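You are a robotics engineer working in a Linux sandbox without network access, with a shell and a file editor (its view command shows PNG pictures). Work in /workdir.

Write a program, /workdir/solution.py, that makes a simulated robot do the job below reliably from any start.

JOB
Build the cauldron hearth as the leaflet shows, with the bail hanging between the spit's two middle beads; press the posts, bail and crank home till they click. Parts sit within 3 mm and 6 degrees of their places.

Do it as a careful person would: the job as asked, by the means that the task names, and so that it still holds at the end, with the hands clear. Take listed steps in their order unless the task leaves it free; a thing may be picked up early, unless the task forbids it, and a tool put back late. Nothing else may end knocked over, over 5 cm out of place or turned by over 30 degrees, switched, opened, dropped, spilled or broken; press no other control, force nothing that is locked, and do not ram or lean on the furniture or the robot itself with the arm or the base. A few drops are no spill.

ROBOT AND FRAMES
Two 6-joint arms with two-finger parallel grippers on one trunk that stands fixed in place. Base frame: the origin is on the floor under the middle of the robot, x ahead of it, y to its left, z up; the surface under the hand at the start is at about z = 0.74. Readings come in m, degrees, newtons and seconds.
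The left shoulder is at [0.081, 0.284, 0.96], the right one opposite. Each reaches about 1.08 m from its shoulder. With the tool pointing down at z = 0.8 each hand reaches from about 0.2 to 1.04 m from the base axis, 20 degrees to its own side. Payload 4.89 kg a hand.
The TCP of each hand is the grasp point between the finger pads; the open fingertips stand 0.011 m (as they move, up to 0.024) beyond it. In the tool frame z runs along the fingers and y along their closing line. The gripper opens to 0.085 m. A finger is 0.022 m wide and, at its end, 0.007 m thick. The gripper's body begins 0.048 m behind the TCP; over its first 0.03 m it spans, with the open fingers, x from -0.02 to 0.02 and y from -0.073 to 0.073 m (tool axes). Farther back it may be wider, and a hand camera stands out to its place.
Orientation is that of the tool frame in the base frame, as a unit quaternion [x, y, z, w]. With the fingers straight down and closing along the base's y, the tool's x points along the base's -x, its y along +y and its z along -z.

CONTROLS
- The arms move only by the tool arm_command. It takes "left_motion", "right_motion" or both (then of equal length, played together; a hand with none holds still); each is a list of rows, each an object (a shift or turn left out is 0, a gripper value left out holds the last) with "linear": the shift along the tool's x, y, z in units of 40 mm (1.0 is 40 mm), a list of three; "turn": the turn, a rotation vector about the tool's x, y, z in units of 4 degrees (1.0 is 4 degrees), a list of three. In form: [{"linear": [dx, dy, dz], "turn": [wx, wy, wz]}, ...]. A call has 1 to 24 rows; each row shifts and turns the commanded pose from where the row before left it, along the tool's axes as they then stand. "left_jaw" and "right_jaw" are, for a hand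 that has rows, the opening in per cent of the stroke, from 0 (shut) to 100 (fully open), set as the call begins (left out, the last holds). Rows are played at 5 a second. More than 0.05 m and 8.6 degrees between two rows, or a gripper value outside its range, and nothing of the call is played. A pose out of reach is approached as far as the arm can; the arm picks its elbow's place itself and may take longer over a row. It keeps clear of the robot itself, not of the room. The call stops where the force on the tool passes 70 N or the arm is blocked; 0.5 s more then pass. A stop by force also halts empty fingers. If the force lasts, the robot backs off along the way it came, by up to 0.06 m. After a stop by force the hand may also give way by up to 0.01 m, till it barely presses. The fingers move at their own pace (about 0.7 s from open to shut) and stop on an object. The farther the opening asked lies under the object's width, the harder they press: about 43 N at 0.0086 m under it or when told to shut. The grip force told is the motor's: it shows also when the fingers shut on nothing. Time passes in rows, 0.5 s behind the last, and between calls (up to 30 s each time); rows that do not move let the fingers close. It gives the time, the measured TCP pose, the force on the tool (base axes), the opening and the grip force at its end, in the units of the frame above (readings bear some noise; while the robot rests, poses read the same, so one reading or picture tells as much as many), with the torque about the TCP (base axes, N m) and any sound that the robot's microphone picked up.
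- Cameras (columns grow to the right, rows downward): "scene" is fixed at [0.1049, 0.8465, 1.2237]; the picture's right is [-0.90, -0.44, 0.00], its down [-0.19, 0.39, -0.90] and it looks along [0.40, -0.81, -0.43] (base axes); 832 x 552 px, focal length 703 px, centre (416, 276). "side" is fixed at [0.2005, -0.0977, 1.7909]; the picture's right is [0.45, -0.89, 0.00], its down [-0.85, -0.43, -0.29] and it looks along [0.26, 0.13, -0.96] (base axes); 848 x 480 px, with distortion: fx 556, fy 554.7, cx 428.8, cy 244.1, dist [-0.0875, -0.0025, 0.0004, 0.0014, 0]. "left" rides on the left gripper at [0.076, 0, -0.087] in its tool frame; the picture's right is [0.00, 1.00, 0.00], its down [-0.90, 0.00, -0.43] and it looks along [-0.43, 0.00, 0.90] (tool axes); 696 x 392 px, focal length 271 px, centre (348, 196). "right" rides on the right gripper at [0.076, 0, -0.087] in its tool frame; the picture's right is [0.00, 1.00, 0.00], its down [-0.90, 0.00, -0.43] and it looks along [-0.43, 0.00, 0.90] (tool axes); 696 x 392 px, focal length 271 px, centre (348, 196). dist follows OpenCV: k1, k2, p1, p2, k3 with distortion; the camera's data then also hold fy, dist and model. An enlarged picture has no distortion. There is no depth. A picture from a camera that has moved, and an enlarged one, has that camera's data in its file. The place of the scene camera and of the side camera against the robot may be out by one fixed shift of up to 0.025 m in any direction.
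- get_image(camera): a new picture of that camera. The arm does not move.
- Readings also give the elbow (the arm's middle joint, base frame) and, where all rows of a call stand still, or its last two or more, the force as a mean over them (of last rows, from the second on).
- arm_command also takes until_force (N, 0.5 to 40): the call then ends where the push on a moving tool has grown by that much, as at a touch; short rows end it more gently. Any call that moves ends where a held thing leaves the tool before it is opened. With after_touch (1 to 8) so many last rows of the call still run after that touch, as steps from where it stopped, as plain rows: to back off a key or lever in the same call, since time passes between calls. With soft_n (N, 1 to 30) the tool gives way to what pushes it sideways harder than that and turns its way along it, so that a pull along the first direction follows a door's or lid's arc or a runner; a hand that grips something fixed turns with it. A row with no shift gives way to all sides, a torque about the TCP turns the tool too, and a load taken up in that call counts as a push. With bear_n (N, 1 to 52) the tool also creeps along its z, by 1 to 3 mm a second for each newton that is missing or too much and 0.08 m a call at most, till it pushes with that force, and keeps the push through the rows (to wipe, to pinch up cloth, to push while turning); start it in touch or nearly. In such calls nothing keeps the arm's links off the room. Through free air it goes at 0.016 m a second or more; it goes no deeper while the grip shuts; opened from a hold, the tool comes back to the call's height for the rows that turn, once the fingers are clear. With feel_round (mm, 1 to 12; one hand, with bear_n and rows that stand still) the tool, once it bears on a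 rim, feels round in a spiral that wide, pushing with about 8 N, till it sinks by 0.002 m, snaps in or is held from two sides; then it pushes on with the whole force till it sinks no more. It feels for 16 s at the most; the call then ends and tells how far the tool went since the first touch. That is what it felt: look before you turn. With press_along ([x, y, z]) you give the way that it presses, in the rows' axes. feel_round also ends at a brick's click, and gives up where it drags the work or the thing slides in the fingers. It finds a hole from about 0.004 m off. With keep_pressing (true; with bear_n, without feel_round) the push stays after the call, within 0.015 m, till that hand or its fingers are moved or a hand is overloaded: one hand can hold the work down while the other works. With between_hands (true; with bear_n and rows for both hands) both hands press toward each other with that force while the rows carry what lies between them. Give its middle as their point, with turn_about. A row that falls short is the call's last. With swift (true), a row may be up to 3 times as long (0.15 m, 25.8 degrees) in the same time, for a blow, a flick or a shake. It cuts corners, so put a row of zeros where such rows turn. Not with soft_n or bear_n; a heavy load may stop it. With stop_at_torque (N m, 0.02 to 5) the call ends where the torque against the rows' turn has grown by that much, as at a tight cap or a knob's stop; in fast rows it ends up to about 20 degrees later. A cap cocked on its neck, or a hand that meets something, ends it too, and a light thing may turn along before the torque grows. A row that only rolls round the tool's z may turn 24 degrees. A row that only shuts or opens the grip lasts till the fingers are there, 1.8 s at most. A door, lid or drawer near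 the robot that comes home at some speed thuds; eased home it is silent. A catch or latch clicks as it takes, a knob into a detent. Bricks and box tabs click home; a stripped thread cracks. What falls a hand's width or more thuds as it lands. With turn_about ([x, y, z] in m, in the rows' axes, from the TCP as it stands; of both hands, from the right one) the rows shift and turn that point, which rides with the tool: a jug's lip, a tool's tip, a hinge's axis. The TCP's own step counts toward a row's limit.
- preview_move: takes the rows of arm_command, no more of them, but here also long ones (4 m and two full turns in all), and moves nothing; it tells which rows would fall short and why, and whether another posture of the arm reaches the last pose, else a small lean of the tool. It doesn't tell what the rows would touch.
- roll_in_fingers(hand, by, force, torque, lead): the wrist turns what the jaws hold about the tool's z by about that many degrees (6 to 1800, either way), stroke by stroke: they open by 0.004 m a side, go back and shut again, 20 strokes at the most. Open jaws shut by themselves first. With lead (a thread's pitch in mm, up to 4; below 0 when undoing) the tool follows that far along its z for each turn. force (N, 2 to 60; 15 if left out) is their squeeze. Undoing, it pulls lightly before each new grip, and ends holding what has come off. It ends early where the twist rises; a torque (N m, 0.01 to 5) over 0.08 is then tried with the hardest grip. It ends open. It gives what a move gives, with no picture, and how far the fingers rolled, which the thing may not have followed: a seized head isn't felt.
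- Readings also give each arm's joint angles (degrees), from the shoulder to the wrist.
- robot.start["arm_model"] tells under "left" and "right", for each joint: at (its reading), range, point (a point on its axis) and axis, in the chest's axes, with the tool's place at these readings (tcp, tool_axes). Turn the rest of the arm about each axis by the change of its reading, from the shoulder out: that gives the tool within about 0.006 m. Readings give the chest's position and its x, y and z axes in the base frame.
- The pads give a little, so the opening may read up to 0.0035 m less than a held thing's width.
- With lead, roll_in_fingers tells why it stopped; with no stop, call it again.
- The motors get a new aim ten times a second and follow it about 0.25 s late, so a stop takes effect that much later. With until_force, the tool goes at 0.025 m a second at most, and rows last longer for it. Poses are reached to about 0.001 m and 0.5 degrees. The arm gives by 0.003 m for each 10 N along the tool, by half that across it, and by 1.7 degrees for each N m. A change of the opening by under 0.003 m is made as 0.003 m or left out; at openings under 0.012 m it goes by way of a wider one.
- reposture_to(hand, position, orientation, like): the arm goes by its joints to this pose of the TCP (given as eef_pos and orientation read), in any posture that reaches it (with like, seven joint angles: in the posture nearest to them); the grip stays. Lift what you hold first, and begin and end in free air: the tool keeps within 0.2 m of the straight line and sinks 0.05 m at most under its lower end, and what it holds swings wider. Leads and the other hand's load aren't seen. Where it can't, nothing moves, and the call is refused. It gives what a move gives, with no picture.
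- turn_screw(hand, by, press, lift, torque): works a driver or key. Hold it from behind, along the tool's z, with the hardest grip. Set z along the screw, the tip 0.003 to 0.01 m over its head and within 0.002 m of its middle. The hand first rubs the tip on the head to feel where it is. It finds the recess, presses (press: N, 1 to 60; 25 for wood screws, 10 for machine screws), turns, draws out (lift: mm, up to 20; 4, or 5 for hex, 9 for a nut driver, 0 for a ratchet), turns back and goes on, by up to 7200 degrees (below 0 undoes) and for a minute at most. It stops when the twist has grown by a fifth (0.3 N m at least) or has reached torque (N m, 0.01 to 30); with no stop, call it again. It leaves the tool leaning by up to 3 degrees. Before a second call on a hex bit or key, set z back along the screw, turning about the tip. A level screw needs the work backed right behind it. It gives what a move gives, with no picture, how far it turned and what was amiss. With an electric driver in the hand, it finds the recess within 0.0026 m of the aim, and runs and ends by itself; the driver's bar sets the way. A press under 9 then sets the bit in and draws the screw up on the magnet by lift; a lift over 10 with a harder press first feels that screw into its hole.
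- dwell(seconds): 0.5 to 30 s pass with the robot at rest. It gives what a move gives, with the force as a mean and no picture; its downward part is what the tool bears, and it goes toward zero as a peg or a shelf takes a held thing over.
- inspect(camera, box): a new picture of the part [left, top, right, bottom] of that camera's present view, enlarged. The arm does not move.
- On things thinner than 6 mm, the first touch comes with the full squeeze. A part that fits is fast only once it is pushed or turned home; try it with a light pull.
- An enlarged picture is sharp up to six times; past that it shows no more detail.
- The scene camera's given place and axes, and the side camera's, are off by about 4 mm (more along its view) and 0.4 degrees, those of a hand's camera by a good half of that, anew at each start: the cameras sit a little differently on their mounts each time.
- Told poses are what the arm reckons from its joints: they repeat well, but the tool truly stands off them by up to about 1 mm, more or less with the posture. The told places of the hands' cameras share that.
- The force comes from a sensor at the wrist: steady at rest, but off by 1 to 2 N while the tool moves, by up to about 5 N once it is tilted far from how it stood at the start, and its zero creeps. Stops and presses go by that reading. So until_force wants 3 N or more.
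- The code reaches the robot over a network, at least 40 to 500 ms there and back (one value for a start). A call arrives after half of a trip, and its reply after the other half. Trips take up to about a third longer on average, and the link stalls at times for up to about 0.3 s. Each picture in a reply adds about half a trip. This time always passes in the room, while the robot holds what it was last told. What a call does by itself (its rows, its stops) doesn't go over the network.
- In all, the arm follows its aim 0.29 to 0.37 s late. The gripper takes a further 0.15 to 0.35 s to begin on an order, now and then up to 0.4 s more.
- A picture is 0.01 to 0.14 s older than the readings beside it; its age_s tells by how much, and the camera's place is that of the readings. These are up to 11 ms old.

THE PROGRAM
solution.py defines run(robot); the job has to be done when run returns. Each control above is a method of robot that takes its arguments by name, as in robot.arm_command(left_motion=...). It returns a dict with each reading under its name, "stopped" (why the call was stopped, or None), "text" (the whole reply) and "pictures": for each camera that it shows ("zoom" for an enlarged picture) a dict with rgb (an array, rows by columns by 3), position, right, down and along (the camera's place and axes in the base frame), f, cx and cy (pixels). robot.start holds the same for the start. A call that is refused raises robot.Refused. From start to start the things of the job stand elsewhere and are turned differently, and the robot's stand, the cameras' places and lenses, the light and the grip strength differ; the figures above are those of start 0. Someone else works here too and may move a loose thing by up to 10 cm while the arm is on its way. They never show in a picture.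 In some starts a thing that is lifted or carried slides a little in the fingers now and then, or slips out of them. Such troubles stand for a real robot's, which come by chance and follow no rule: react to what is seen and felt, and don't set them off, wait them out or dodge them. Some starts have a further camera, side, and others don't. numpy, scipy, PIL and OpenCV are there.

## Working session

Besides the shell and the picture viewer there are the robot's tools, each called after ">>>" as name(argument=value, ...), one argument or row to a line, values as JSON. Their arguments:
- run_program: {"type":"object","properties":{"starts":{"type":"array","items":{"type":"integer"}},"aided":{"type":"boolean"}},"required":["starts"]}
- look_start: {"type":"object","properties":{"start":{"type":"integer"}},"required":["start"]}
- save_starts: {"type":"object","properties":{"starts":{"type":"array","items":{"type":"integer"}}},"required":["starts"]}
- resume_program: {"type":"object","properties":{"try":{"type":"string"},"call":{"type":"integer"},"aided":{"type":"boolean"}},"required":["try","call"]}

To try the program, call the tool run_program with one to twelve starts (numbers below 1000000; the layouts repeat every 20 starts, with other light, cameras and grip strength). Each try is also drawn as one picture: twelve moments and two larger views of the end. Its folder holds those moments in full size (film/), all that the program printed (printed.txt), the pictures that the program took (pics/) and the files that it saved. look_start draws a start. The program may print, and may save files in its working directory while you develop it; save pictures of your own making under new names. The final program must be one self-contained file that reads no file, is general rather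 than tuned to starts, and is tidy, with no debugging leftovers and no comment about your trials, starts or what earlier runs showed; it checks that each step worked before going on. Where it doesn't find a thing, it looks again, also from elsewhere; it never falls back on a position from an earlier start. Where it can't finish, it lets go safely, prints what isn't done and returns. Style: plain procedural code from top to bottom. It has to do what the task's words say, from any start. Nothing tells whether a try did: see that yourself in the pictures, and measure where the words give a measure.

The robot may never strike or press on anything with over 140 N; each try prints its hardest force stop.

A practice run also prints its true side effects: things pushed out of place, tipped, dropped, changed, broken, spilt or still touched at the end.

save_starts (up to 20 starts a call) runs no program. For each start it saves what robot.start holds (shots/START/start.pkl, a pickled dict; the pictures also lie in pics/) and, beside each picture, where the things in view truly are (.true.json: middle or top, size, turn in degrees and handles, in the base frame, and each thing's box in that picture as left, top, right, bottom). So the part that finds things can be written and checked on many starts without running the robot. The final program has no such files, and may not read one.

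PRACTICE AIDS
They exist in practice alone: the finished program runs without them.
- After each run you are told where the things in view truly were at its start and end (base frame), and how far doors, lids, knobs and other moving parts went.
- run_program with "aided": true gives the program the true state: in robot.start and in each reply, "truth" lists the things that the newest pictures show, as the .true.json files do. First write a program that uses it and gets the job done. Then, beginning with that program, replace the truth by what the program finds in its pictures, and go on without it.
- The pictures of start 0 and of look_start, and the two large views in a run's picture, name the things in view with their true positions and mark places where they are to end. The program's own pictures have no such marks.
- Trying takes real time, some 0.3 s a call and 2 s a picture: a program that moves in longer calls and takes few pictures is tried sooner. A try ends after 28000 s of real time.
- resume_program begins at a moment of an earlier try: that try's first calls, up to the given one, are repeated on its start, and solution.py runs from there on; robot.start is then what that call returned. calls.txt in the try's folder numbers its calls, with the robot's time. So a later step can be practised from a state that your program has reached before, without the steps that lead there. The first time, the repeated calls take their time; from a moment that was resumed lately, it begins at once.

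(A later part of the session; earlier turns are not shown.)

```bash
cd /workdir; cat dev/src/10_geom.py dev/src/20_shapes.py dev/src/30_parts.py
```

```text
import cv2
import numpy as np
from scipy.spatial import cKDTree
from scipy.spatial.transform import Rotation

MM = 0.001
X, Y, Z = np.eye(3)


# ---------------------------------------------------------------- poses (4 x 4 matrices)

def shift(*v):
    T = np.eye(4)
    T[:3, 3] = np.ravel(v)
    return T


def turn(axis, degrees):
    T = np.eye(4)
    T[:3, :3] = Rotation.from_rotvec(unit(axis) * np.radians(degrees)).as_matrix()
    return T


def unit(v):
    v = np.asarray(v, float)
    return v / np.maximum(np.linalg.norm(v, axis=-1, keepdims=True), 1e-12)


def length(v):
    return float(np.linalg.norm(v))


def inv(T):
    return np.linalg.inv(T)


def apply(T, points):
    return np.asarray(points, float) @ T[:3, :3].T + T[:3, 3]


def frame(origin, z, x):
    """The pose at origin with this z axis and its x axis as near to x as can be."""
    z = unit(z)
    y = unit(np.cross(z, x))
    T = shift(origin)
    T[:3, :3] = np.column_stack([np.cross(y, z), y, z])
    return T


def nudged(T, twist):
    """T shifted by twist[:3] and turned about its own origin by twist[3:], both in base axes."""
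    out = shift(T[:3, 3] + twist[:3])
    out[:3, :3] = Rotation.from_rotvec(twist[3:]).as_matrix() @ T[:3, :3]
    return out


def twist_between(A, B):
    return np.r_[B[:3, 3] - A[:3, 3], Rotation.from_matrix(B[:3, :3] @ A[:3, :3].T).as_rotvec()]


def angle(a, b):
    return float(np.degrees(np.arccos(np.clip(unit(a) @ unit(b), -1, 1))))


def heading(v):
    return float(np.degrees(np.arctan2(v[1], v[0])))


def bearing(degrees):
    return np.array([np.cos(np.radians(degrees)), np.sin(np.radians(degrees)), 0.0])


# ---------------------------------------------------------------- triangle meshes (sizes in mm)

def solid(points, faces):
    points, faces = np.asarray(points, float) * MM, np.asarray(faces)
    if np.linalg.det(points[faces]).sum() < 0:
        faces = faces[:, ::-1]
    return points, faces


def band(rings, sides):
    """The faces that join so many rings of so many points each."""
    i, j = np.meshgrid(np.arange(rings - 1) * sides, np.arange(sides))
    a, b = (i + j).ravel(), (i + (j + 1) % sides).ravel()
    return np.r_[np.c_[a, b, b + sides], np.c_[a, b + sides, a + sides]]


def lathe(profile, sides=32):
    """A solid turned about z from (radius, height) pairs: a ring if they make a loop, else closed at both ends."""
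    if profile[0] != profile[-1]:
        profile = [(0.01, profile[0][1])] + list(profile) + [(0.01, profile[-1][1])]
    a = np.arange(sides) * 2 * np.pi / sides
    points = np.concatenate([np.c_[r * np.cos(a), r * np.sin(a), np.full(sides, z)] for r, z in profile])
    return solid(points, band(len(profile), sides))


def plate(outline, low, high):
    """An anticlockwise outline in x and y, drawn out along z."""
    outline, n = np.array(outline, float), len(outline)
    left, cap = list(range(n)), []
    while len(left) > 2:
        ear = left[:3]
        a, b, c = outline[ear]
        others = outline[left[3:]]
        covered = (side_of(a, b, others) > 0) & (side_of(b, c, others) > 0) & (side_of(c, a, others) >= 0)
        if side_of(a, b, c) > 0 and not covered.any():
            cap.append(ear)
            left.pop(1)
        left = left[1:] + left[:1]
    points = np.r_[np.c_[outline, np.full(n, low)], np.c_[outline, np.full(n, high)]]
    return solid(points, np.r_[band(2, n), np.array(cap)[:, ::-1], np.array(cap) + n])


def side_of(a, b, p):
    return (b[..., 0] - a[..., 0]) * (p[..., 1] - a[..., 1]) - (b[..., 1] - a[..., 1]) * (p[..., 0] - a[..., 0])


def mirrored(half):
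    return list(half) + [(-x, y) for x, y in half[::-1] if x > 0]


def block(x, y, z):
    return plate([(x[0], y[0]), (x[1], y[0]), (x[1], y[1]), (x[0], y[1])], *z)


def placed(piece, T):
    return apply(T, piece[0]), piece[1]


def at(x, y, z=0.0):
    return shift(x * MM, y * MM, z * MM)


def rod(a, b, radius):
    along = np.subtract(b, a)
    piece = lathe([(radius, 0), (radius, length(along))], 16)
    return placed(piece, frame(np.multiply(a, MM), along, [0.1, 1, 0]))


def ring(radius, z, x=0.0, y=0.0):
    return [(x + radius * np.cos(a), y + radius * np.sin(a), z) for a in np.arange(32) * np.pi / 16]


def oblong(x, y, half_x, half_y, z=0.0):
    return [(x + i * half_x, y + j * half_y, z) for i, j in ((-1, -1), (1, -1), (1, 1), (-1, 1))]


def shape(pieces, drawn=(), crease=50, rough=(0, 0)):
    """Joins pieces into one mesh with its edges. drawn: closed lines that show on its faces.

    rough: by how much the real surface strays from it, and from what radius on.
    """
    starts = np.cumsum([0] + [len(points) for points, _ in pieces])
    points = np.concatenate([points for points, _ in pieces])
    faces = np.concatenate([faces + start for (_, faces), start in zip(pieces, starts)])
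    corners = points[faces]
    normals = unit(np.cross(corners[:, 1] - corners[:, 0], corners[:, 2] - corners[:, 0]))
    sides = np.sort(faces[:, [0, 1, 1, 2, 2, 0]].reshape(-1, 2), axis=1)
    order = np.lexsort(sides.T)
    twin = (sides[order[:-1]] == sides[order[1:]]).all(1)
    first, second = order[:-1][twin], order[1:][twin]
    bend = (normals[first // 3] * normals[second // 3]).sum(1)
    first, second, bend = first[bend < 0.99999], second[bend < 0.99999], bend[bend < 0.99999]
    lines = [np.stack([loop, np.roll(loop, 1, axis=0)], 1) * MM for loop in map(np.array, drawn)]
    return dict(points=points, faces=faces, normals=normals, edges=points[sides[first]],
                beside=np.c_[first // 3, second // 3], sharp=bend < np.cos(np.radians(crease)),
                lines=np.concatenate(lines + [np.zeros((0, 2, 3))]), rough=np.multiply(rough, MM))


def cloud(pieces, gap=2.5):
    """Points about gap mm apart on the faces and edges of these pieces."""
    form, chance, gap = shape(pieces), np.random.default_rng(0), gap * MM
    corners = form['points'][form['faces']]
    areas = np.linalg.norm(np.cross(corners[:, 1] - corners[:, 0], corners[:, 2] - corners[:, 0]), axis=1) / 2
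    picked = chance.choice(len(areas), int(6 * areas.sum() / gap ** 2), p=areas / areas.sum())
    points = [np.linspace(a, b, int(length(b - a) / gap) + 2) for a, b in form['edges'][form['sharp']]]
    points.append((corners[picked] * chance.dirichlet(np.ones(3), len(picked))[..., None]).sum(1))
    points = np.concatenate(points)
    return points[np.unique(np.round(points / gap), axis=0, return_index=True)[1]]


# ---------------------------------------------------------------- the kit (sizes in mm)

ON_EDGE = turn(X, 90)
PEGS = dict(stone=[36 * bearing(72 * k)[:2] for k in range(5)], broom=[(46, 76)], pumpkin=[(-46, 76), (-46, -76)])


def kind(pieces, colour=None, core=(0,), drawn=(), crease=50, symmetry=0, rests=(Z,), gap=2.5, rough=(0, 0), holder=(), twins=()):
    """A kind of thing. core: the pieces that have its colour. symmetry: how many turns about z look alike, 0 if all.

    rests: for each way that it can lie, which of its directions is up. twins: turns that leave it looking nearly the same.
    holder: what it stands in, the first way up, till it is taken out and becomes the kind under 'bare'.
    """
    inner = []
    for k in core:
        points = cloud([pieces[k]], gap)
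        for corners, _ in holder:
            points = points[((points < corners.min(0) - MM) | (points > corners.max(0) + MM)).any(1)]
        for point in points[np.random.default_rng(1).choice(len(points), 48 // len(core))]:
            inner.append(points[np.linalg.norm(points - point, axis=1) < 8 * MM].mean(0))
    points = cloud(pieces, gap)
    middle = (points.min(0) + points.max(0)) / 2
    entry = dict(form=shape(pieces + list(holder), drawn, crease, rough), colour=colour, core=np.array(inner), cloud=points,
                 middle=middle, centre=points.mean(0), radius=np.linalg.norm(points - middle, axis=1).max(),
                 symmetry=symmetry, rests=rests, twins=twins, lift=0.0)
    if holder:
        stand = cloud(holder)
        entry.update(rests=rests[:1], holder=stand, lift=(points @ rests[0]).min() - (stand @ rests[0]).min(),
                     bare=kind(pieces, colour, core, drawn, crease, symmetry, rests[1:], gap, rough, (), twins))
    return entry


def cut_out(half, thickness):
    return placed(plate(mirrored(half), -thickness / 2, thickness / 2), ON_EDGE)


def gear(inner, outer, colour, lean):
    rim = lathe([(inner + 1, 0), (outer, 0), (outer, 2.4), (inner, 2.4), (inner, 0), (inner + 1, 0)])
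    hub = lathe([(3, 0), (5.4, 0), (5.4, 9.6), (5, 10), (2.4, 10), (1.9, 9.5), (1.9, 0.5), (2.4, 0), (3, 0)], 24)
    teeth = [(outer + 1) * bearing(a) for a in range(0, 360, 8)]
    entry = kind([rim, hub], colour, (0, 0, 1), crease=35, rough=(1, outer - 0.5),
                 rests=(Z, turn(Y, lean)[:3, :3] @ -Z))
    entry['cloud'] = np.r_[entry['cloud'], np.multiply(teeth, MM), (teeth + 2.4 * Z) * MM]
    return entry


def catalogue():
    peg = lathe([(2.95, 0), (2.95, 6.4), (2.35, 7)], 12)
    bead = [(5.8 * np.cos(a), 5.5 * np.sin(a)) for a in np.radians(np.arange(-67.5, 90, 22.5))]
    dome = [(14 * np.cos(a), 26.2 + 14 * np.sin(a)) for a in np.radians(np.arange(0, 90, 15))]
    bubble = lathe([(3.2 * np.cos(a), 3.2 * np.sin(a)) for a in np.radians(np.arange(0, 90, 22.5))], 16)
    lug = lathe([(4.4, 27.5), (4.4, 38), (2.2, 38), (2.2, 29)], 16)
    return {
        'mat': kind([block((-259, 259), (-359, 359), (-6, 0))], 'mat', symmetry=2, gap=40),
        'leaflet': kind([placed(block((0, 3), (-210, 210), (8, 305)), turn(Y, 30)), block((0, 197), (-210, 210), (0, 2)),
                         placed(plate([(8, 2), (190, 2), (125, 200)], -150, 150), ON_EDGE)], 'white', symmetry=1, gap=10),
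        'base': kind([block((-66, 66), (-100, 100), (-16, 0))] + [placed(peg, at(*p)) for p in sum(PEGS.values(), [])],
                     'slate', symmetry=1, gap=3.5,
                     drawn=[ring(18.4, 0), oblong(0, 72, 12.15, 3.15), oblong(0, -72, 12.15, 3.15),
                            oblong(48, -72, 3.15, 9.15)]),
        'light': kind([lathe([(16.8, 0), (18, 1.2), (18, 13.8), (16.8, 15)]),
                       lathe([(2.4, 15), (4, 19), (3.6, 24), (0.2, 33)], 12)], 'ember', crease=35,
                      rests=(Z, X, X - Z)),
        'stone': kind([lathe([(9.7, 0), (10.7, 4.3), (10.6, 10), (8.7, 13.3), (5, 15)], 24)], 'grey', crease=60, rough=(0.7, 4.5),
                      rests=(Z, X, -Z)),
        'pumpkin': kind([lathe([(10, 0), (12.5, 3.7), (13.8, 9.4), (12.5, 15.4), (8.5, 19.3), (3, 20)], 24),
                         lathe([(2.2, 19), (2.2, 25)], 10)], 'orange', crease=60, rough=(0.5, 4.5),
                        rests=(Z, X, 0.7 * X - Z)),
        'broom': kind([lathe([(10.7, 0), (9.8, 13.8), (6.8, 27.2), (4.5, 33.4)], 24),
                       lathe([(2.33, 33.4), (2.33, 92)], 12)], 'straw', crease=60, rests=(Z, X + 0.09 * Z)),
        'headstone': kind([cut_out([(9, -9.5), (9, 0), (14, 0)] + dome + [(0, 40.2)], 6)], 'white', symmetry=2,
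                          rests=(Z, Y), holder=[block((-15.3, 15.3), (-9.3, 9.3), (-9.5, 0))]),
        'post': kind([cut_out([(11, -9.5), (12, -8.5), (12, 0), (18, 0), (18, 5), (8, 22), (7, 120), (12, 144), (7.5, 144),
                               (1.85, 134), (1.85, 131.3), (0.8, 130)], 6)], 'brown', symmetry=2, rests=(Z, Y),
                     holder=[block((-24.3, 24.3), (-9.3, 9.3), (-9.5, 14.5))]),
        'cauldron': kind([lathe([(12, 5), (20.5, 8.7), (27.4, 18.2), (28.95, 26.2), (27, 34.8), (23.4, 42.5), (25.4, 44.5),
                                 (25.4, 46.3), (25.1, 47), (21, 47), (20, 45.9), (20, 11.5)])]
                         + [placed(lug, at(x, 0)) for x in (-32.1, 32.1)]
                         + [placed(lathe([(2, 0), (3, 8)], 10), turn(Z, a) @ at(15.7, 0)) for a in (45, 135, 225, 315)],
                         'black', (0, 0, 1, 2), crease=40, symmetry=2, twins=[turn(Z, a) for a in (9, -9, 18, -18)]),
        'plug': kind([lathe([(18, 0), (19.4, 1.5), (19.4, 29.6), (18, 31.1), (7.05, 31.2), (7.05, 42), (5, 48.2)])]
                     + [placed(bubble, turn(Z, a) @ at(13.25, 0, 31)) for a in range(0, 360, 60)],
                     'green', crease=35, symmetry=6, rests=(Z, X), twins=[turn(Z, a) for a in (15, 30, 45)]),
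        'bail': kind([rod((x, 0, 25.5), (0, 0, 62.3), 1.4) for x in (-32, 32)]
                     + [rod((x, 0, 0), (x, 0, 25.5), 1.4) for x in (-32, 32)], 'wire', (0, 1), symmetry=2, rests=(Z, Y),
                     holder=[block((x - 7, x + 7), (-7, 7), (0, 14)) for x in (-32, 32)], gap=1.5),
        'spit': kind([placed(lathe(bead, 20), at(0, 0, z)) for z in (-63.3, -7.4, 7.4, 63.3)]
                     + [lathe([(1.65, -84), (1.65, 108)], 16)], 'red', (0, 1, 2, 3), rests=(X, X), twins=[turn(X, 180)],
                     holder=[block((-15.5, 4), (-10, 10), (z - 4, z + 4)) for z in (-35, 35)]),
        'big gear': gear(13.1, 17.5, 'brass', 30),
        'little gear': gear(8.7, 11.5, 'steel', 47),
        'crank': kind([lathe([(7, 0), (7, 13), (6, 14)]), block((5, 22.7), (-3.25, 3.25), (0.5, 5)),
                       placed(lathe([(3.2, 0.3), (3.2, 18.3), (2.5, 19)], 20), at(20.8, 0))], 'red', (0, 0, 1, 2),
                      crease=35, symmetry=1, gap=1.5,
                      rests=(Y - 0.186 * X, -Y - 0.186 * X, Z, 0.2 * X - Z)),
    }


KINDS = catalogue()
```

```bash
cd /workdir; cat dev/src/50_arm.py dev/src/60_plan.py
```

```text
# ---------------------------------------------------------------- the arms and the cameras

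DOWN = frame([0, 0, 0], -Z, -X)
MOUNT = frame([0.0758, 0, -0.0874], [-0.43, 0, 0.9028], Y)
STROKE = 0.085
JOINTS = [0, 1, 3, 4, 5, 6]
STATE = {}
HANDS = {}
CAMERAS = {}


class Trouble(Exception):
    """A step went wrong; the text says how."""


def connect(robot):
    STATE['robot'] = robot
    chest = np.array(robot.start['chest position'])
    for name, side in (('left', 1), ('right', -1)):
        model = robot.start['arm_model'][name]
        axes = np.array(model['tool_axes'])
        HANDS[name] = dict(name=name, side=side, zero=np.array(model['at'])[JOINTS], load=None,
                           limits=np.array(model['range'])[JOINTS], pivots=np.array(model['point'])[JOINTS] + chest,
                           axes=unit(np.array(model['axis'])[JOINTS]),
                           zero_pose=frame(model['tcp'] + chest, axes[2], axes[0]))
    for name in ('left', 'right', 'scene'):
        CAMERAS[name] = dict(correction=np.eye(4))
        CAMERAS[name]['first'] = as_view(robot.start['pictures'][name], CAMERAS[name])
    take_readings(robot.start)
    for hand in HANDS.values():
        hand.update(aim=hand['pose'], readings=0)


def other(hand):
    return HANDS['left' if hand['name'] == 'right' else 'right']


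def take_readings(reply):
    for name, hand in HANDS.items():
        hand['pose'] = shift(reply[name + '_eef_pos'])
        hand['pose'][:3, :3] = Rotation.from_quat(reply[name + '_orientation']).as_matrix()
        hand['joints'] = np.array(reply[name + '_joint angles'])[JOINTS]
        hand['force'] = np.array(reply.get(name + '_mean force') or reply[name + '_wrist_force'])
        hand['width'] = reply[name + '_gripper_width']
    STATE['clicked'] = STATE.get('clicked') or any(word in str(reply.get('heard')) for word in ('snap', 'click'))


def forward(hand, joints):
    """The tool's pose at these joint angles, with a point on each joint's axis and those axes."""
    T, pivots, axes = np.eye(4), [], []
    turns = Rotation.from_rotvec(hand['axes'] * np.radians(joints - hand['zero'])[:, None]).as_matrix()
    for R, pivot, axis in zip(turns, hand['pivots'], hand['axes']):
        pivots.append(apply(T, pivot))
        axes.append(T[:3, :3] @ axis)
        link = shift(pivot - R @ pivot)
        link[:3, :3] = R
        T = T @ link
    return T @ hand['zero_pose'], np.array(pivots), np.array(axes)


def joints_for(hand, T, near=(0, 15, 110, 125, 90, 0), spare=6):
    """The joint angles that reach T with the elbow up, or None unless they have so many degrees to spare."""
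    joints = np.array(near, float)
    weights = np.array([1, 1, 1, 0.25, 0.25, 0.25])
    for _ in range(30):
        now, pivots, axes = forward(hand, joints)
        error = twist_between(now, T)
        if length(error * weights) < 0.5 * MM:
            break
        spin = axes[5] @ error[3:]
        if abs(spin) > 0.3:
            joints[5] += np.degrees(spin)
            continue
        J = (np.c_[np.cross(axes, now[:3, 3] - pivots), axes] * weights).T
        step = np.degrees(np.linalg.solve(J.T @ J + 1e-5 * np.eye(6), J.T @ (error * weights)))
        joints += step * min(1, 20 / abs(step).max())
    else:
        return None
    joints[5] = (joints[5] + 180) % 360 - 180
    low = np.maximum(hand['limits'][:, 0], [-125, -65, 14, -66, 12, -180]) + spare
    high = np.minimum(hand['limits'][:, 1], [125, 95, 180, 265, 168, 180]) - spare
    return joints if (joints > low).all() and (joints < high).all() else None


def between(A, B, step=0.04, degrees=8.0):
    """Evenly spaced poses from A (left out) to B."""
    twist = twist_between(A, B)
    count = int(np.ceil(max(length(twist[:3]) / step, np.degrees(length(twist[3:])) / degrees, 0.5)))
    return [nudged(A, twist * (k + 1) / count) for k in range(count)]


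def play(hand, poses, opening=None, **options):
    """Sends the tool on through the poses, till a call is stopped. Gives why it was, or None."""
    if opening is not None:
        options[hand['name'] + '_jaw'] = float(np.clip(100 * opening / STROKE, 0, 100))
    steps = [twist_between(np.eye(4), inv(A) @ B) for A, B in zip([hand['aim']] + poses, poses)]
    rows = [dict(linear=(s[:3] / 0.04).tolist(), turn=(np.degrees(s[3:]) / 4).tolist()) for s in steps]
    for k in range(0, len(rows), 24):
        try:
            reply = STATE['robot'].arm_command(**{hand['name'] + '_motion': rows[k:k + 24]}, **options)
        except STATE['robot'].Refused as refusal:
            hand.update(aim=hand['pose'], readings=0)
            raise Trouble(f'a move was refused: {refusal}')
        take_readings(reply)
        if reply['stopped'] or 'bear_n' in options:
            hand.update(aim=hand['pose'], readings=0)
            return reply['stopped']
    if length(twist_between(hand['aim'], poses[-1])) > 0.05:
        hand['readings'] = 0
    hand['aim'] = poses[-1]
    return None


def line(hand, T, step=0.015):
    return between(hand['aim'], T, step)


def set_jaw(hand, opening):
    play(hand, [hand['aim']], opening)


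def sweep(hand, poses, opening=None):
    """A move through free air. The joints move in small steps, so the aim is taken as the mean of the readings."""
    stopped = play(hand, poses + poses[-1:] * 2, opening)
    if stopped:
        raise Trouble(f'the {hand["name"]} hand was stopped: {stopped}')
    hand['readings'] += 1
    error = twist_between(hand['aim'], hand['pose'])
    hand['aim'] = nudged(hand['aim'], error / (hand['readings'] if length(error[:3]) < MM else 1))


def settle(hand, T):
    """Brings the tool to T, which is near, and corrects what the arm falls short by."""
    for _ in range(3):
        error = twist_between(hand['aim'], T)
        if length(error[:3]) < 0.15 * MM and length(error[3:]) < 0.003:
            return
        sweep(hand, line(hand, T))
    if length(twist_between(hand['pose'], T)[:3]) > 3 * MM:
        raise Trouble(f'the {hand["name"]} hand does not get to its place')


def touch(hand, T, newtons=5, step=1.5 * MM):
    """Moves straight to T, gently. True if it met something on the way."""
    return bool(play(hand, line(hand, T, step), until_force=newtons))


def bear(hand, newtons, poses=None):
    """Pushes downward with this force, on the spot or while the tool goes through the poses."""
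    play(hand, poses or [hand['aim']] * int(3 + newtons / 3), bear_n=newtons, press_along=(-hand['aim'][2, :3]).tolist())


def fingertip(width):
    """How far the fingertips stand beyond the TCP at this opening."""
    return np.sqrt(0.0571 ** 2 - (width / 2 - 0.0055) ** 2) - 0.0326


def fingers(width):
    """The shape of the two fingers in the tool's frame."""
    tip, inner = fingertip(width) / MM, width / 2 / MM
    corner = [(6.5 + 4.5 * np.cos(a), tip - 4.5 + 4.5 * np.sin(a)) for a in np.radians(np.arange(0, 91, 22.5))]
    pad = plate(mirrored([(11, tip - 37.2)] + corner), inner, inner + 6.6)
    back = block((-9.3, 9.3), (tip - 46, tip - 6.7), (inner + 6.6, inner + 13))
    return shape([placed(piece, turn(Z, a) @ ON_EDGE) for piece in (pad, back) for a in (0, 180)])


def lens(name):
    """What a camera takes in as it stands now, without taking a picture."""
    camera = CAMERAS[name]
    told = HANDS[name]['pose'] @ MOUNT if name in HANDS else camera['first']['told']
    return dict(camera['first'], pose=told @ camera['correction'])


def enlarged(name, box):
    view = as_view(STATE['robot'].inspect(camera=name, box=[int(round(v)) for v in box])['pictures']['zoom'], CAMERAS[name])
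    view['screens'] = [(fingers(hand['width']), hand['pose']) for hand in HANDS.values()]
    return view


def look(name, points, margin=8 * MM):
    """A picture from this camera, enlarged round the points."""
    camera = lens(name)
    size = np.array(camera['rgb'].shape[1::-1])
    pixels, depth = project(camera, np.reshape(points, (-1, 3)))
    low, high = np.clip(pixels.min(0), 0, size), np.clip(pixels.max(0), 0, size)
    half = size * np.clip(((high - low) / 2 + margin * camera['f'] / depth.mean()) / size, 1 / 12, 0.5).max()
    middle = np.clip((low + high) / 2, half, size - half)
    return enlarged(name, [*(middle - half), *(middle + half)])


# ---------------------------------------------------------------- planning moves and grips

HIGH = 1.12


def hand_boxes(width, spread):
    """Boxes (low and high corner, tool frame) round the half of the hand at y > 0, as it opens from width by spread."""
    tip, inner, outer = fingertip(width) / MM, width / 2 / MM, (width + spread) / 2 / MM
    return MM * np.array([[(-11, inner, tip - 38), (11, outer + 6.6, tip)],
                          [(-9.3, inner, tip - 46), (9.3, outer + 13.5, tip - 6.7)],
                          [(-20, inner, tip - 62), (20, outer + 36, tip - 33)],
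                          [(-25, inner, -92), (25, 80, tip - 47)],
                          [(-25, 0, -100), (25, 50, -48)],
                          [(-46, 0, -200), (46, 46, -76)],
                          [(-62, 0, -130), (108, 24, -75)],
                          [(-70, 0, -310), (70, 70, -175)]])


def obstacles(without=()):
    """Points on all that stands above the ground, apart from these things."""
    points = np.concatenate([cloud_of(ROOM['leaflet'], ROOM['base'], *beside(THINGS, *without))] + ROOM['holders'])
    return cKDTree(points[points[:, 2] > ground(points) + 1.5 * MM])


def clearance(T, boxes, around, load=None):
    """How far the hand at T, with its load (points in the tool's frame), is from the obstacles and from the ground."""
    local = apply(inv(T), around.data)
    local[:, 1] = abs(local[:, 1])
    local = local[((local > boxes.min((0, 1)) - 0.03) & (local < boxes.max((0, 1)) + 0.03)).all(1)][:, None]
    gap = np.linalg.norm(np.maximum(np.maximum(boxes[:, 0] - local, local - boxes[:, 1]), 0), axis=2).min(initial=0.03)
    shares = np.indices((3, 3, 2)).reshape(3, -1).T[:, None] / [2, 2, 1]
    points = (boxes[:, 0] + shares * (boxes[:, 1] - boxes[:, 0])).reshape(-1, 3)
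    points = apply(T, np.r_[points, points * [1, -1, 1]])
    if load is not None:
        gap = min(gap, around.query(apply(T, load), distance_upper_bound=0.03)[0].min())
        points = np.r_[points, apply(T, load)]
    return gap, (points[:, 2] - ground(points)).min()


def carried(hand):
    """What the hand holds, with all that hangs on it."""
    return family(hand['load']) if hand['load'] else []


def raised(T, z):
    return shift(0, 0, z - T[2, 3]) @ T


def route(hand, T, opening, step=0.045):
    """Poses from where the tool is to T, by the lowest way that is free. None if there is none."""
    start, end, here = hand['joints'], joints_for(hand, T, spare=2), hand['pose']
    if end is None:
        return None
    misfit = twist_between(forward(hand, start)[0], here)
    shares = np.linspace(0, 1, int(max(abs(end - start).max() / 6, length((T - here)[:3, 3]) / 0.025)) + 2)
    arc = [nudged(forward(hand, start + (end - start) * s)[0], misfit * (1 - s)) for s in shares[:-1]] + [T]
    aside = unit(np.cross((T - here)[:3, 3], Z))
    boxes = hand_boxes(min(hand['width'], opening), abs(hand['width'] - opening))
    around, load = obstacles(carried(hand)), None
    if hand['load']:
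        move_thing(hand['load'], here @ hand['grip'])
        load = apply(inv(here), cloud_of(*carried(hand))[::3])
    least = min([MM] + [0.5 * min(clearance(P, boxes, around, load)) for P in (here, T)])

    def free(P):
        need = min([0.013] + [least + 0.3 * length((P - corner)[:2, 3]) for corner in (here, T)])
        return min(clearance(P, boxes, around, load)) >= need

    for level in np.arange(min(here[2, 3], T[2, 3]), HIGH + 0.08, 0.02):
        for bulge in (0, 0.06, -0.06, 0.12, -0.12) if hand['load'] and length((T - here)[:2, 3]) > 0.05 else (0,):
            corners = [shift(aside * bulge * np.sin(np.pi * s)) @ raised(P, max(P[2, 3], level)) for s, P in zip(shares, arc)]
            legs = [(A, B) for A, B in zip([here] + corners, corners + [T]) if length(twist_between(A, B)) > 1e-5]
            if all(free(P) for A, B in legs[::-1] for P in between(A, B, 0.015)) and reachable(hand, corners):
                return [P for A, B in legs for P in between(A, B, step, 180 * step)] or [T]
    return None


def reachable(hand, poses):
    joints = hand['joints']
    for T in poses:
        joints = joints_for(hand, T, joints, 0)
        if joints is None:
            return False
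    return True


def travel(hand, T, opening=None):
    step = (0.045, 0.03, 0.012)[min(2, len(carried(hand)))]
    poses = route(hand, T, hand['width'] if opening is None else opening, step)
    if poses is None:
        raise Trouble(f'the {hand["name"]} hand has no free way')
    sweep(hand, poses, opening)
    if length(twist_between(hand['pose'], T)) > 0.005:
        settle(hand, T)


def parking(hand):
    return shift(0.62, 0.56 * hand['side'], HIGH) @ DOWN


def park(hand):
    if length(twist_between(hand['pose'], parking(hand))) > 0.02:
        travel(hand, parking(hand))


def hold(point, width, depth, spins=(0,), lean=0, ways=None, cost=0.0):
    """Grips round a point (mm) of a part: the fingers close along its y turned by a spin, and reach depth beyond it.

    ways: (lean about the closing line, depth, the pads' offset sideways, cost) for each grip.
    """
    ways = ways or [(lean + a, depth * share, offset, (a / 40) ** 2 + 4 * (1 - share) ** 2 + abs(offset) / 12)
                    for a in range(-48, 49, 12) for share in (1, 0.6, 0.25) for offset in (0, 6, -6)]
    return [dict(tool=at(*point) @ turn(Z, spin) @ turn(Y, a) @ DOWN @ at(offset, 0, deep - fingertip(width * MM) / MM),
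                 width=width * MM, cost=cost + extra) for spin in spins for a, deep, offset, extra in ways]


def across_crank(side, skew):
    """Grips on the hub and the handle of a crank that lies on this side, its arm sloping down by skew degrees."""
    point = np.array([20.8, 0, 12]) - 12.1 * bearing(side * skew)
    return sum((hold(point, 30.6, 2.2, (side * (90 + skew) + spin,), lean, cost=abs(skew - 10) / 12)
                for spin, lean in ((0, 90), (180, -90))), [])


GRIPS = {
    'light': hold((0, 0, 10), 35.6, 4),
    'stone': hold((0, 0, 7.5), 21.6, 5),
    'pumpkin': hold((0, 0, 9.5), 27.2, 5.5),
    'broom': hold((0, 0, 62), 4.8, 12) + hold((0, 0, 62), 4.8, 3, cost=1),
    'headstone': hold((0, 0, 26), 6, 12) + hold((0, 0, 22), 28, 3, (90,), cost=2),
    'post': hold((0, 0, 124), 6, 12) + hold((0, 0, 100), 14.5, 3, (90,), cost=2),
    'cauldron': hold((0, 0, 85), 2.8, 10),
    'plug': hold((0, 0, 40.5), 14, 3.5, (0, 30)),
    'bail': hold((0, 0, 56), 2.8, 10),
    'spit': hold((0, 0, 93), 3.3, 0, (180,), ways=[(-75, 7, 0, 0), (-90, 7, 0, 1), (-75, 2.5, 0, 2), (-90, 4, 0, 3)]),
    'big gear': hold((0, 0, 3), 10.8, 0, ways=[(34, 0, 11, 0)]),
    'little gear': hold((0, 0, 3), 10.4, 0, ways=[(34, 0, 11, 0)]),
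    'crank': [grip for side in (1, -1) for skew in (10, 22, -2) for grip in across_crank(side, skew)],
}


def alike(name, step=15):
    """The turns about its z that leave a thing as it was."""
    symmetry = KINDS[name]['symmetry']
    return [turn(Z, a) for a in np.arange(0, 360, 360 / symmetry if symmetry else step)]


def way_out(T):
    """The direction nearest to up in which the open fingers slide off what they held."""
    return unit(Z - T[2, 1] * T[:3, 1])


def tilt_cost(T):
    tilt = angle(T[:3, 2], -Z)
    return (tilt / 35) ** 2 if tilt < 62 else np.inf


def best_of(hand, options, boxes, around):
    """The cost and the number of the best of these options, each a pose of the tool and the way to get clear of it."""
    best = (np.inf, None)
    for k, (T, away) in enumerate(options):
        if tilt_cost(T) >= best[0]:
            continue
        gap, height = clearance(T, boxes, around)
        cost = tilt_cost(T) + 2 * max(0, 1 - gap / 0.008)
        joints = joints_for(hand, T) if min(gap, height) > 0.6 * MM and cost < best[0] else None
        if joints is not None:
            cost += 0.3 * (joints[5] / 120) ** 2 + abs(joints[5] - hand['joints'][5]) / 400
            if cost < best[0] and joints_for(hand, shift(away) @ T, joints) is not None and all(
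                    min(clearance(shift(away * share) @ T, boxes, around)) > 0.6 * MM for share in (0.25, 0.5, 1)):
                best = (cost, k)
    return best


def loosened(width):
    return max(width + 6 * MM, 14 * MM)


def best_goal(hand, goals, grip, width, around):
    """The cost and the number of the goal at which a thing with this pose in the tool is best let go."""
    options = [(T @ inv(grip), 0.03 * T[:3, 2]) for T in goals]
    return best_of(hand, options, hand_boxes(width, loosened(width) - width), around)


def plan_grip(thing, goals, hands):
    """The best hand and grip to take a thing and put it at one of the goals, or None."""
    around, best, plans = obstacles(family(thing)), dict(cost=np.inf), []
    for grip in GRIPS[thing['name']]:
        poses = [thing['pose'] @ spin @ grip['tool'] for spin in alike(thing['name'])]
        for hand in hands:
            cost = grip['cost'] + max(0, -8 * hand['side'] * (middle_of(thing) - middle_of(ROOM['base']))[1])
            least = cost + min(map(tilt_cost, poses)) + min(tilt_cost(T @ grip['tool']) for T in goals)
            plans.append(dict(grip, cost=cost, least=least, hand=hand, poses=poses))
    for plan in sorted(plans, key=lambda plan: plan['least']):
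        if plan['least'] + 1.2 >= best['cost']:
            break
        hand, width = plan['hand'], plan['width']
        options = [(T, 0.045 * way_out(T)) for T in plan['poses']]
        cost, k = best_of(hand, options, hand_boxes(width, loosened(width + 4 * MM) - width), around)
        cost += plan['cost']
        if cost < best['cost']:
            cost += best_goal(hand, goals, inv(plan['tool']), width, around)[0]
        if cost < best['cost']:
            best = dict(plan, cost=cost, pose=plan['poses'][k], goals=goals)
    return best if 'hand' in best else None
```

```bash
cd /workdir; ls runs/018_start3 runs/018_start3/*/ | head -40; tail -30 runs/018_start3/log.txt | cut -c1-220
```

```text
runs/018_start3:
calls.txt
film
film.png
log.txt
printed.txt
solution.py

runs/018_start3/film/:
00_446s.png
01_471s.png
02_471s.png
03_496s.png
04_496s.png
05_524s.png
06_524s.png
07_551s.png
08_551s.png
09_581s.png
10_581s.png
11_581s.png
[581s c349] Traceback (most recent call last):
  File "solution.py", line 1734, in run
    travel(hand, at(0, 0, 45) @ P, 0.064)
    ~~~~~~^^^^^^^^^^^^^^^^^^^^^^^^^^^^^^^
  File "solution.py", line 1007, in travel
    raise Trouble(f'the {hand["name"]} hand has no free way')
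<run_path>.Trouble: the right hand has no free way
```

View /workdir/runs/018_start3/film.png

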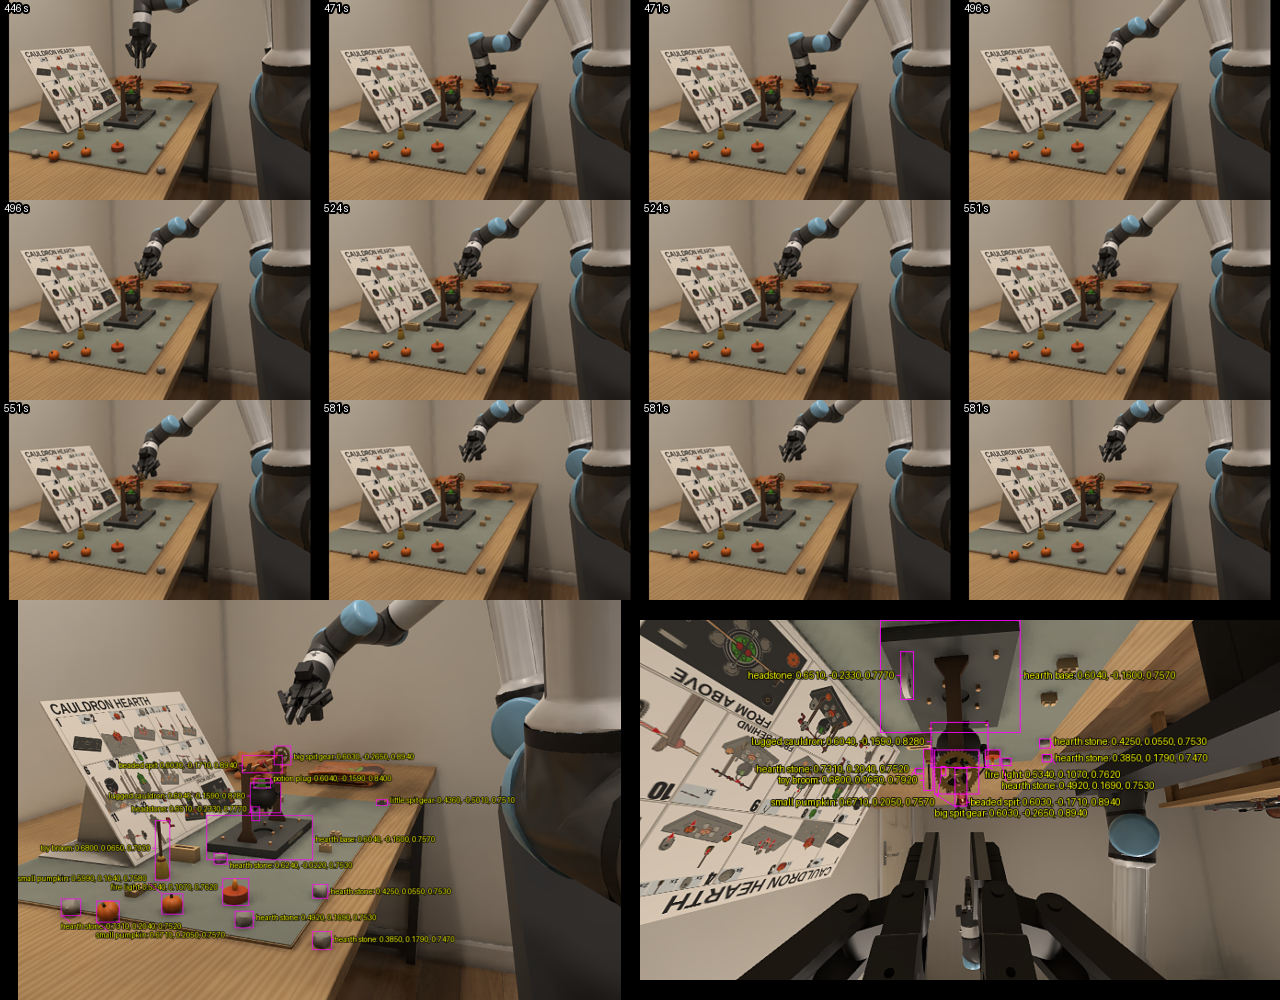

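```bash
cd /workdir; cat dev/devlog.py; cat dev/mkr; cat dev/util.py | head -60; tail -3 runs/018_start3/calls.txt | cut -c1-300; tail -12 runs/017_start3/log.txt | cut -c1-260
```

```text
import pickle, time, traceback
np.set_printoptions(precision=3, suppress=True, linewidth=220)
DEV = dict(n=0, t0=time.time(), file=None, time=0)
def log(*a):
    if DEV['file'] is None: DEV['file'] = open('log.txt', 'w')
    print(f'[{DEV["time"]:.0f}s c{DEV.get("calls", 0)}]', *a, file=DEV['file'], flush=True)
def text(reply):
    known = ('left_', 'right_', 'chest', 'time_s', 'left joints', 'right joints')
    return ' / '.join(l for l in reply['text'].split('\n') if not l.startswith(known)).replace("the force on the tool changed by as much as was asked; the commanded pose now lies on the row's line, as far along as the tool got", 'touch')
def keep(name, view, **extra):
    pickle.dump(dict(view, lab=None, camera=dict(cast=view['camera'].get('cast'), correction=view['camera']['correction']), **extra), open(name + '.pkl', 'wb'))
    return view
def snap(name, views, bodies):
    ims = []
    if not views: return
    for view in views:
        im = (255 * (view['rgb'][..., ::-1] / 255.) ** 0.75).astype(np.uint8).copy()
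        for k, b in enumerate(bodies):
            loc, _ = outline(view, b['form'], b['pose'], [(o['form'], o['pose']) for o in bodies if o is not b], count=300)
            for u, v in project(view, apply(b['pose'], loc))[0]:
                cv2.circle(im, (int(round(u)), int(round(v))), 1, [(255, 0, 0), (255, 0, 255), (0, 160, 0), (255, 255, 0)][k % 4], -1)
        if im.shape[0] != 392: im = cv2.resize(im, None, fx=392 / im.shape[0], fy=392 / im.shape[0], interpolation=cv2.INTER_AREA)
        ims.append(im)
    DEV['n'] += 1
    tag = f'{DEV["n"]:03d}_{name.replace(" ", "")}'
    cv2.imwrite(tag + '.jpg', np.hstack(ims), [cv2.IMWRITE_JPEG_QUALITY, 88])
    if DEV.get('raw'):
        pickle.dump(dict(views=[dict(v, lab=None, camera=dict(cast=v['camera'].get('cast'))) for v in views], poses=[b['pose'] for b in bodies],
                         hands={n: {k: h[k] for k in ('pose', 'width')} for n, h in HANDS.items()}), open(tag + '.pkl', 'wb'))
class Counted:
    def __init__(self, robot): self.r, self.start, self.Refused = robot, robot.start, robot.Refused
    def __getattr__(self, name):
        def call(**kw):
            reply = getattr(self.r, name)(**kw)
            DEV['text'] = text(reply) if name == 'arm_command' else ''
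            DEV['grip'] = (reply.get('left_gripper_force'), reply.get('right_gripper_force'))
            DEV['calls'] = DEV.get('calls', 0) + 1; DEV['time'] = reply.get('time_s', DEV['time'])
            if reply.get('stopped') and 'changed by as much' not in reply['stopped']: log('   STOP', text(reply))
            elif name == 'arm_command' and ('heard' in reply['text'] or 'sound' in reply['text'] or 'click' in reply['text'] or 'thud' in reply['text']): log('   SOUND', text(reply), [k for k in reply if not k.startswith(('left', 'right', 'chest'))])
            return reply
        return call
def tw(A, B): return np.round(twist_between(A, B) * np.array([1e3] * 3 + [57.3] * 3), 1)
def checkpoint(tag):
    cams = {n: dict(c, first=dict(c['first'], camera=None, lab=None, rgb=c['first']['rgb'].shape)) for n, c in CAMERAS.items()}
    room = dict(ROOM, holders=[np.float32(h) for h in ROOM['holders']])
    with open(f'state_{tag}.pkl', 'wb') as f:
        p = pickle.Pickler(f); p.persistent_id = lambda o: next((n for n, e in all_kinds().items() if e is o), None) if type(o) is dict else None
        p.dump(dict(calls=DEV.get('calls', 0), ROOM=room, THINGS=THINGS, HANDS=HANDS, CAMERAS=cams, clicked=STATE.get('clicked')))
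    log('CHECKPOINT', tag)
def restore(blob, robot):
    import base64, zlib
    import io
    u = pickle.Unpickler(io.BytesIO(zlib.decompress(base64.b64decode(blob)))); u.persistent_load = lambda n: all_kinds()[n]
    s = u.load(); STATE['clicked'] = s['clicked']
    STATE['robot'] = robot
    ROOM.update(s['ROOM']); THINGS.extend(s['THINGS']); HANDS.update(s['HANDS']); CAMERAS.update(s['CAMERAS'])
    for c in CAMERAS.values(): c['first'].update(rgb=np.zeros(c['first']['rgb'], np.uint8), camera=c)
    DEV['calls'] = s['calls']
def all_kinds(): return dict(KINDS, **{n + '_bare': e['bare'] for n, e in KINDS.items() if 'bare' in e})
#!/bin/bash
# mkr RUN TAG main.py : build with the state blob embedded
cd /workdir/dev
python3 - "$1" "$2" > /tmp/blob.py <<'P'
import sys,zlib,base64
b=open(f'/workdir/runs/{sys.argv[1]}/state_{sys.argv[2]}.pkl','rb').read()
print('BLOB = '+repr(base64.b64encode(zlib.compress(b,9)).decode()))
P
./mk /tmp/blob.py $3; grep "CHECKPOINT $2\$" ../runs/$1/log.txt; ls -la ../solution.py | cut -c20-45
import pickle, glob, os, sys, json
import numpy as np, cv2
np.set_printoptions(precision=4,suppress=True,linewidth=170)
def load_src(g, upto='99'):
    for f in sorted(glob.glob('/workdir/dev/src/*.py')):
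        if os.path.basename(f)[:2] <= upto:
            exec(compile(open(f).read(), f, 'exec'), g)
def pk(run,n): return pickle.load(open(f'/workdir/runs/{run}/{n}.pkl','rb'))
def rectify(view, T, xr, yr, px=0.2, grid=5, gamma=0.8):
    """picture of plane z=0 of T; x to the right, y up; ranges in mm"""
    xs=np.arange(xr[0],xr[1],px); ys=np.arange(yr[1],yr[0],-px)
    P=np.stack(list(np.meshgrid(xs,ys))+[np.zeros((len(ys),len(xs)))],-1)*1e-3
    M=np.linalg.inv(view['pose'])@T
    C=P@M[:3,:3].T+M[:3,3]
    uv=(C[...,:2]/C[...,2:]*view['f']+view['centre']).astype(np.float32)
    im=cv2.remap(view['rgb'],uv[...,0],uv[...,1],cv2.INTER_CUBIC)[...,::-1]
    im=(255*(im/255.)**gamma).astype(np.uint8)
    ov=im.copy()
    for x in np.arange(np.ceil(xr[0]/grid)*grid,xr[1],grid):
        u=int(round((x-xr[0])/px)); cv2.line(ov,(u,0),(u,im.shape[0]),(255,0,0),1)
    for y in np.arange(np.ceil(yr[0]/grid)*grid,yr[1],grid):
        v=int(round((yr[1]-y)/px)); cv2.line(ov,(0,v),(im.shape[1],v),(255,0,0),1)
    im=cv2.addWeighted(im,0.75,ov,0.25,0)
    for x in np.arange(np.ceil(xr[0]/grid/2)*grid*2,xr[1],2*grid):
        cv2.putText(im,f'{x:g}',(int((x-xr[0])/px)+1,im.shape[0]-3),0,0.4,(255,0,0),1)
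    for y in np.arange(np.ceil(yr[0]/grid/2)*grid*2,yr[1],2*grid):
        cv2.putText(im,f'{y:g}',(1,int((yr[1]-y)/px)-2),0,0.4,(255,0,0),1)
    return im
def tile(ims,cols,path='/tmp/a.png'):
    rows=[]
    for i in range(0,len(ims),cols):
        r=ims[i:i+cols]; H=max(a.shape[0] for a in r)
        rows.append(np.hstack([np.pad(a,((0,H-a.shape[0]+3),(0,3),(0,0))) for a in r]))
    W=max(r.shape[1] for r in rows)
    cv2.imwrite(path,np.vstack([np.pad(r,((0,0),(0,W-r.shape[1]),(0,0))) for r in rows]))
def overlay(g, view, bodies, scale=1, crop=False):
    im=(255*(view['rgb'][...,::-1]/255.)**0.8).astype(np.uint8)
    im=cv2.resize(im,None,fx=scale,fy=scale,interpolation=cv2.INTER_CUBIC)
    allp=[]
    for k,b in enumerate(bodies):
        loc,n=g['outline'](view,b['form'],b['pose'],[(o['form'],o['pose']) for o in bodies if o is not b],count=500)
        uv=(g['project'](view,g['apply'](b['pose'],loc))[0]+0.5)*scale-0.5
        if k==0: allp=uv
        for u,v in uv: cv2.circle(im,(int(round(u)),int(round(v))),0 if scale<2 else 1,[(255,0,0),(255,0,255),(0,160,0),(255,255,0)][k%4],-1)
    if crop and len(allp):
        lo=np.maximum(allp.min(0)-25,0).astype(int); hi=(allp.max(0)+25).astype(int)
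        im=im[lo[1]:hi[1],lo[0]:hi[0]]
    return im[::-1,::-1].copy()
def refine(g, maker, theta, sets, names=None, free=None, reach=0.6e-3, iters=3, cams=None, prior=1.0):
    """sets: list of (views, body, cameras); optimises theta (mm) jointly with the poses"""
    theta=dict(theta); keys=free or list(theta); t0=dict(theta)
    for it in range(iters):
        form=maker(**theta); E=np.r_[form['edges'],form['lines']]
        dE=[]
        for k in keys:
            f2=maker(**{**theta,k:theta[k]+0.01}); E2=np.r_[f2['edges'],f2['lines']]
            assert E2.shape==E.shape,k
            dE.append((E2-E)/0.01)
        nk=len(keys); Ht=np.eye(nk)/prior**2; gt=np.array([t0[k]-theta[k] for k in keys])/prior**2
        for views,b,cameras in sets:
347 577.0 s arm_command
348 578.8 s arm_command
349 581.0 s arm_command
[569s c341] REL {'rz': 2} [-2.7 14.1  1.  -0.   0.6  1. ] [ 1.33 -0.63 -0.07] hand depth 9.8
[575s c346] measure_ big gear [0.76 0.56] [0.41 0.86] part [ 0.4  1.1 -0.4 -0.9  0.8 -0.3] host [-0.8  1.9 -1.6  0.1 -0.   0.3]
[575s c346] REL {'rz': -2} [-2.4 13.7  1.4 -0.9  0.7 -2.1] [ 0.34 -0.65 -0.12] hand depth 10.0
[579s c348] CHECKPOINT biggear
[579s c348] Traceback (most recent call last):
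  File "solution.py", line 1754, in run
    travel(hand, at(0, 0, 35) @ P, 0.064)
    ~~~~~~^^^^^^^^^^^^^^^^^^^^^^^^^^^^^^^
  File "solution.py", line 1007, in travel
    raise Trouble(f'the {hand["name"]} hand has no free way')
<run_path>.Trouble: the right hand has no free way
```

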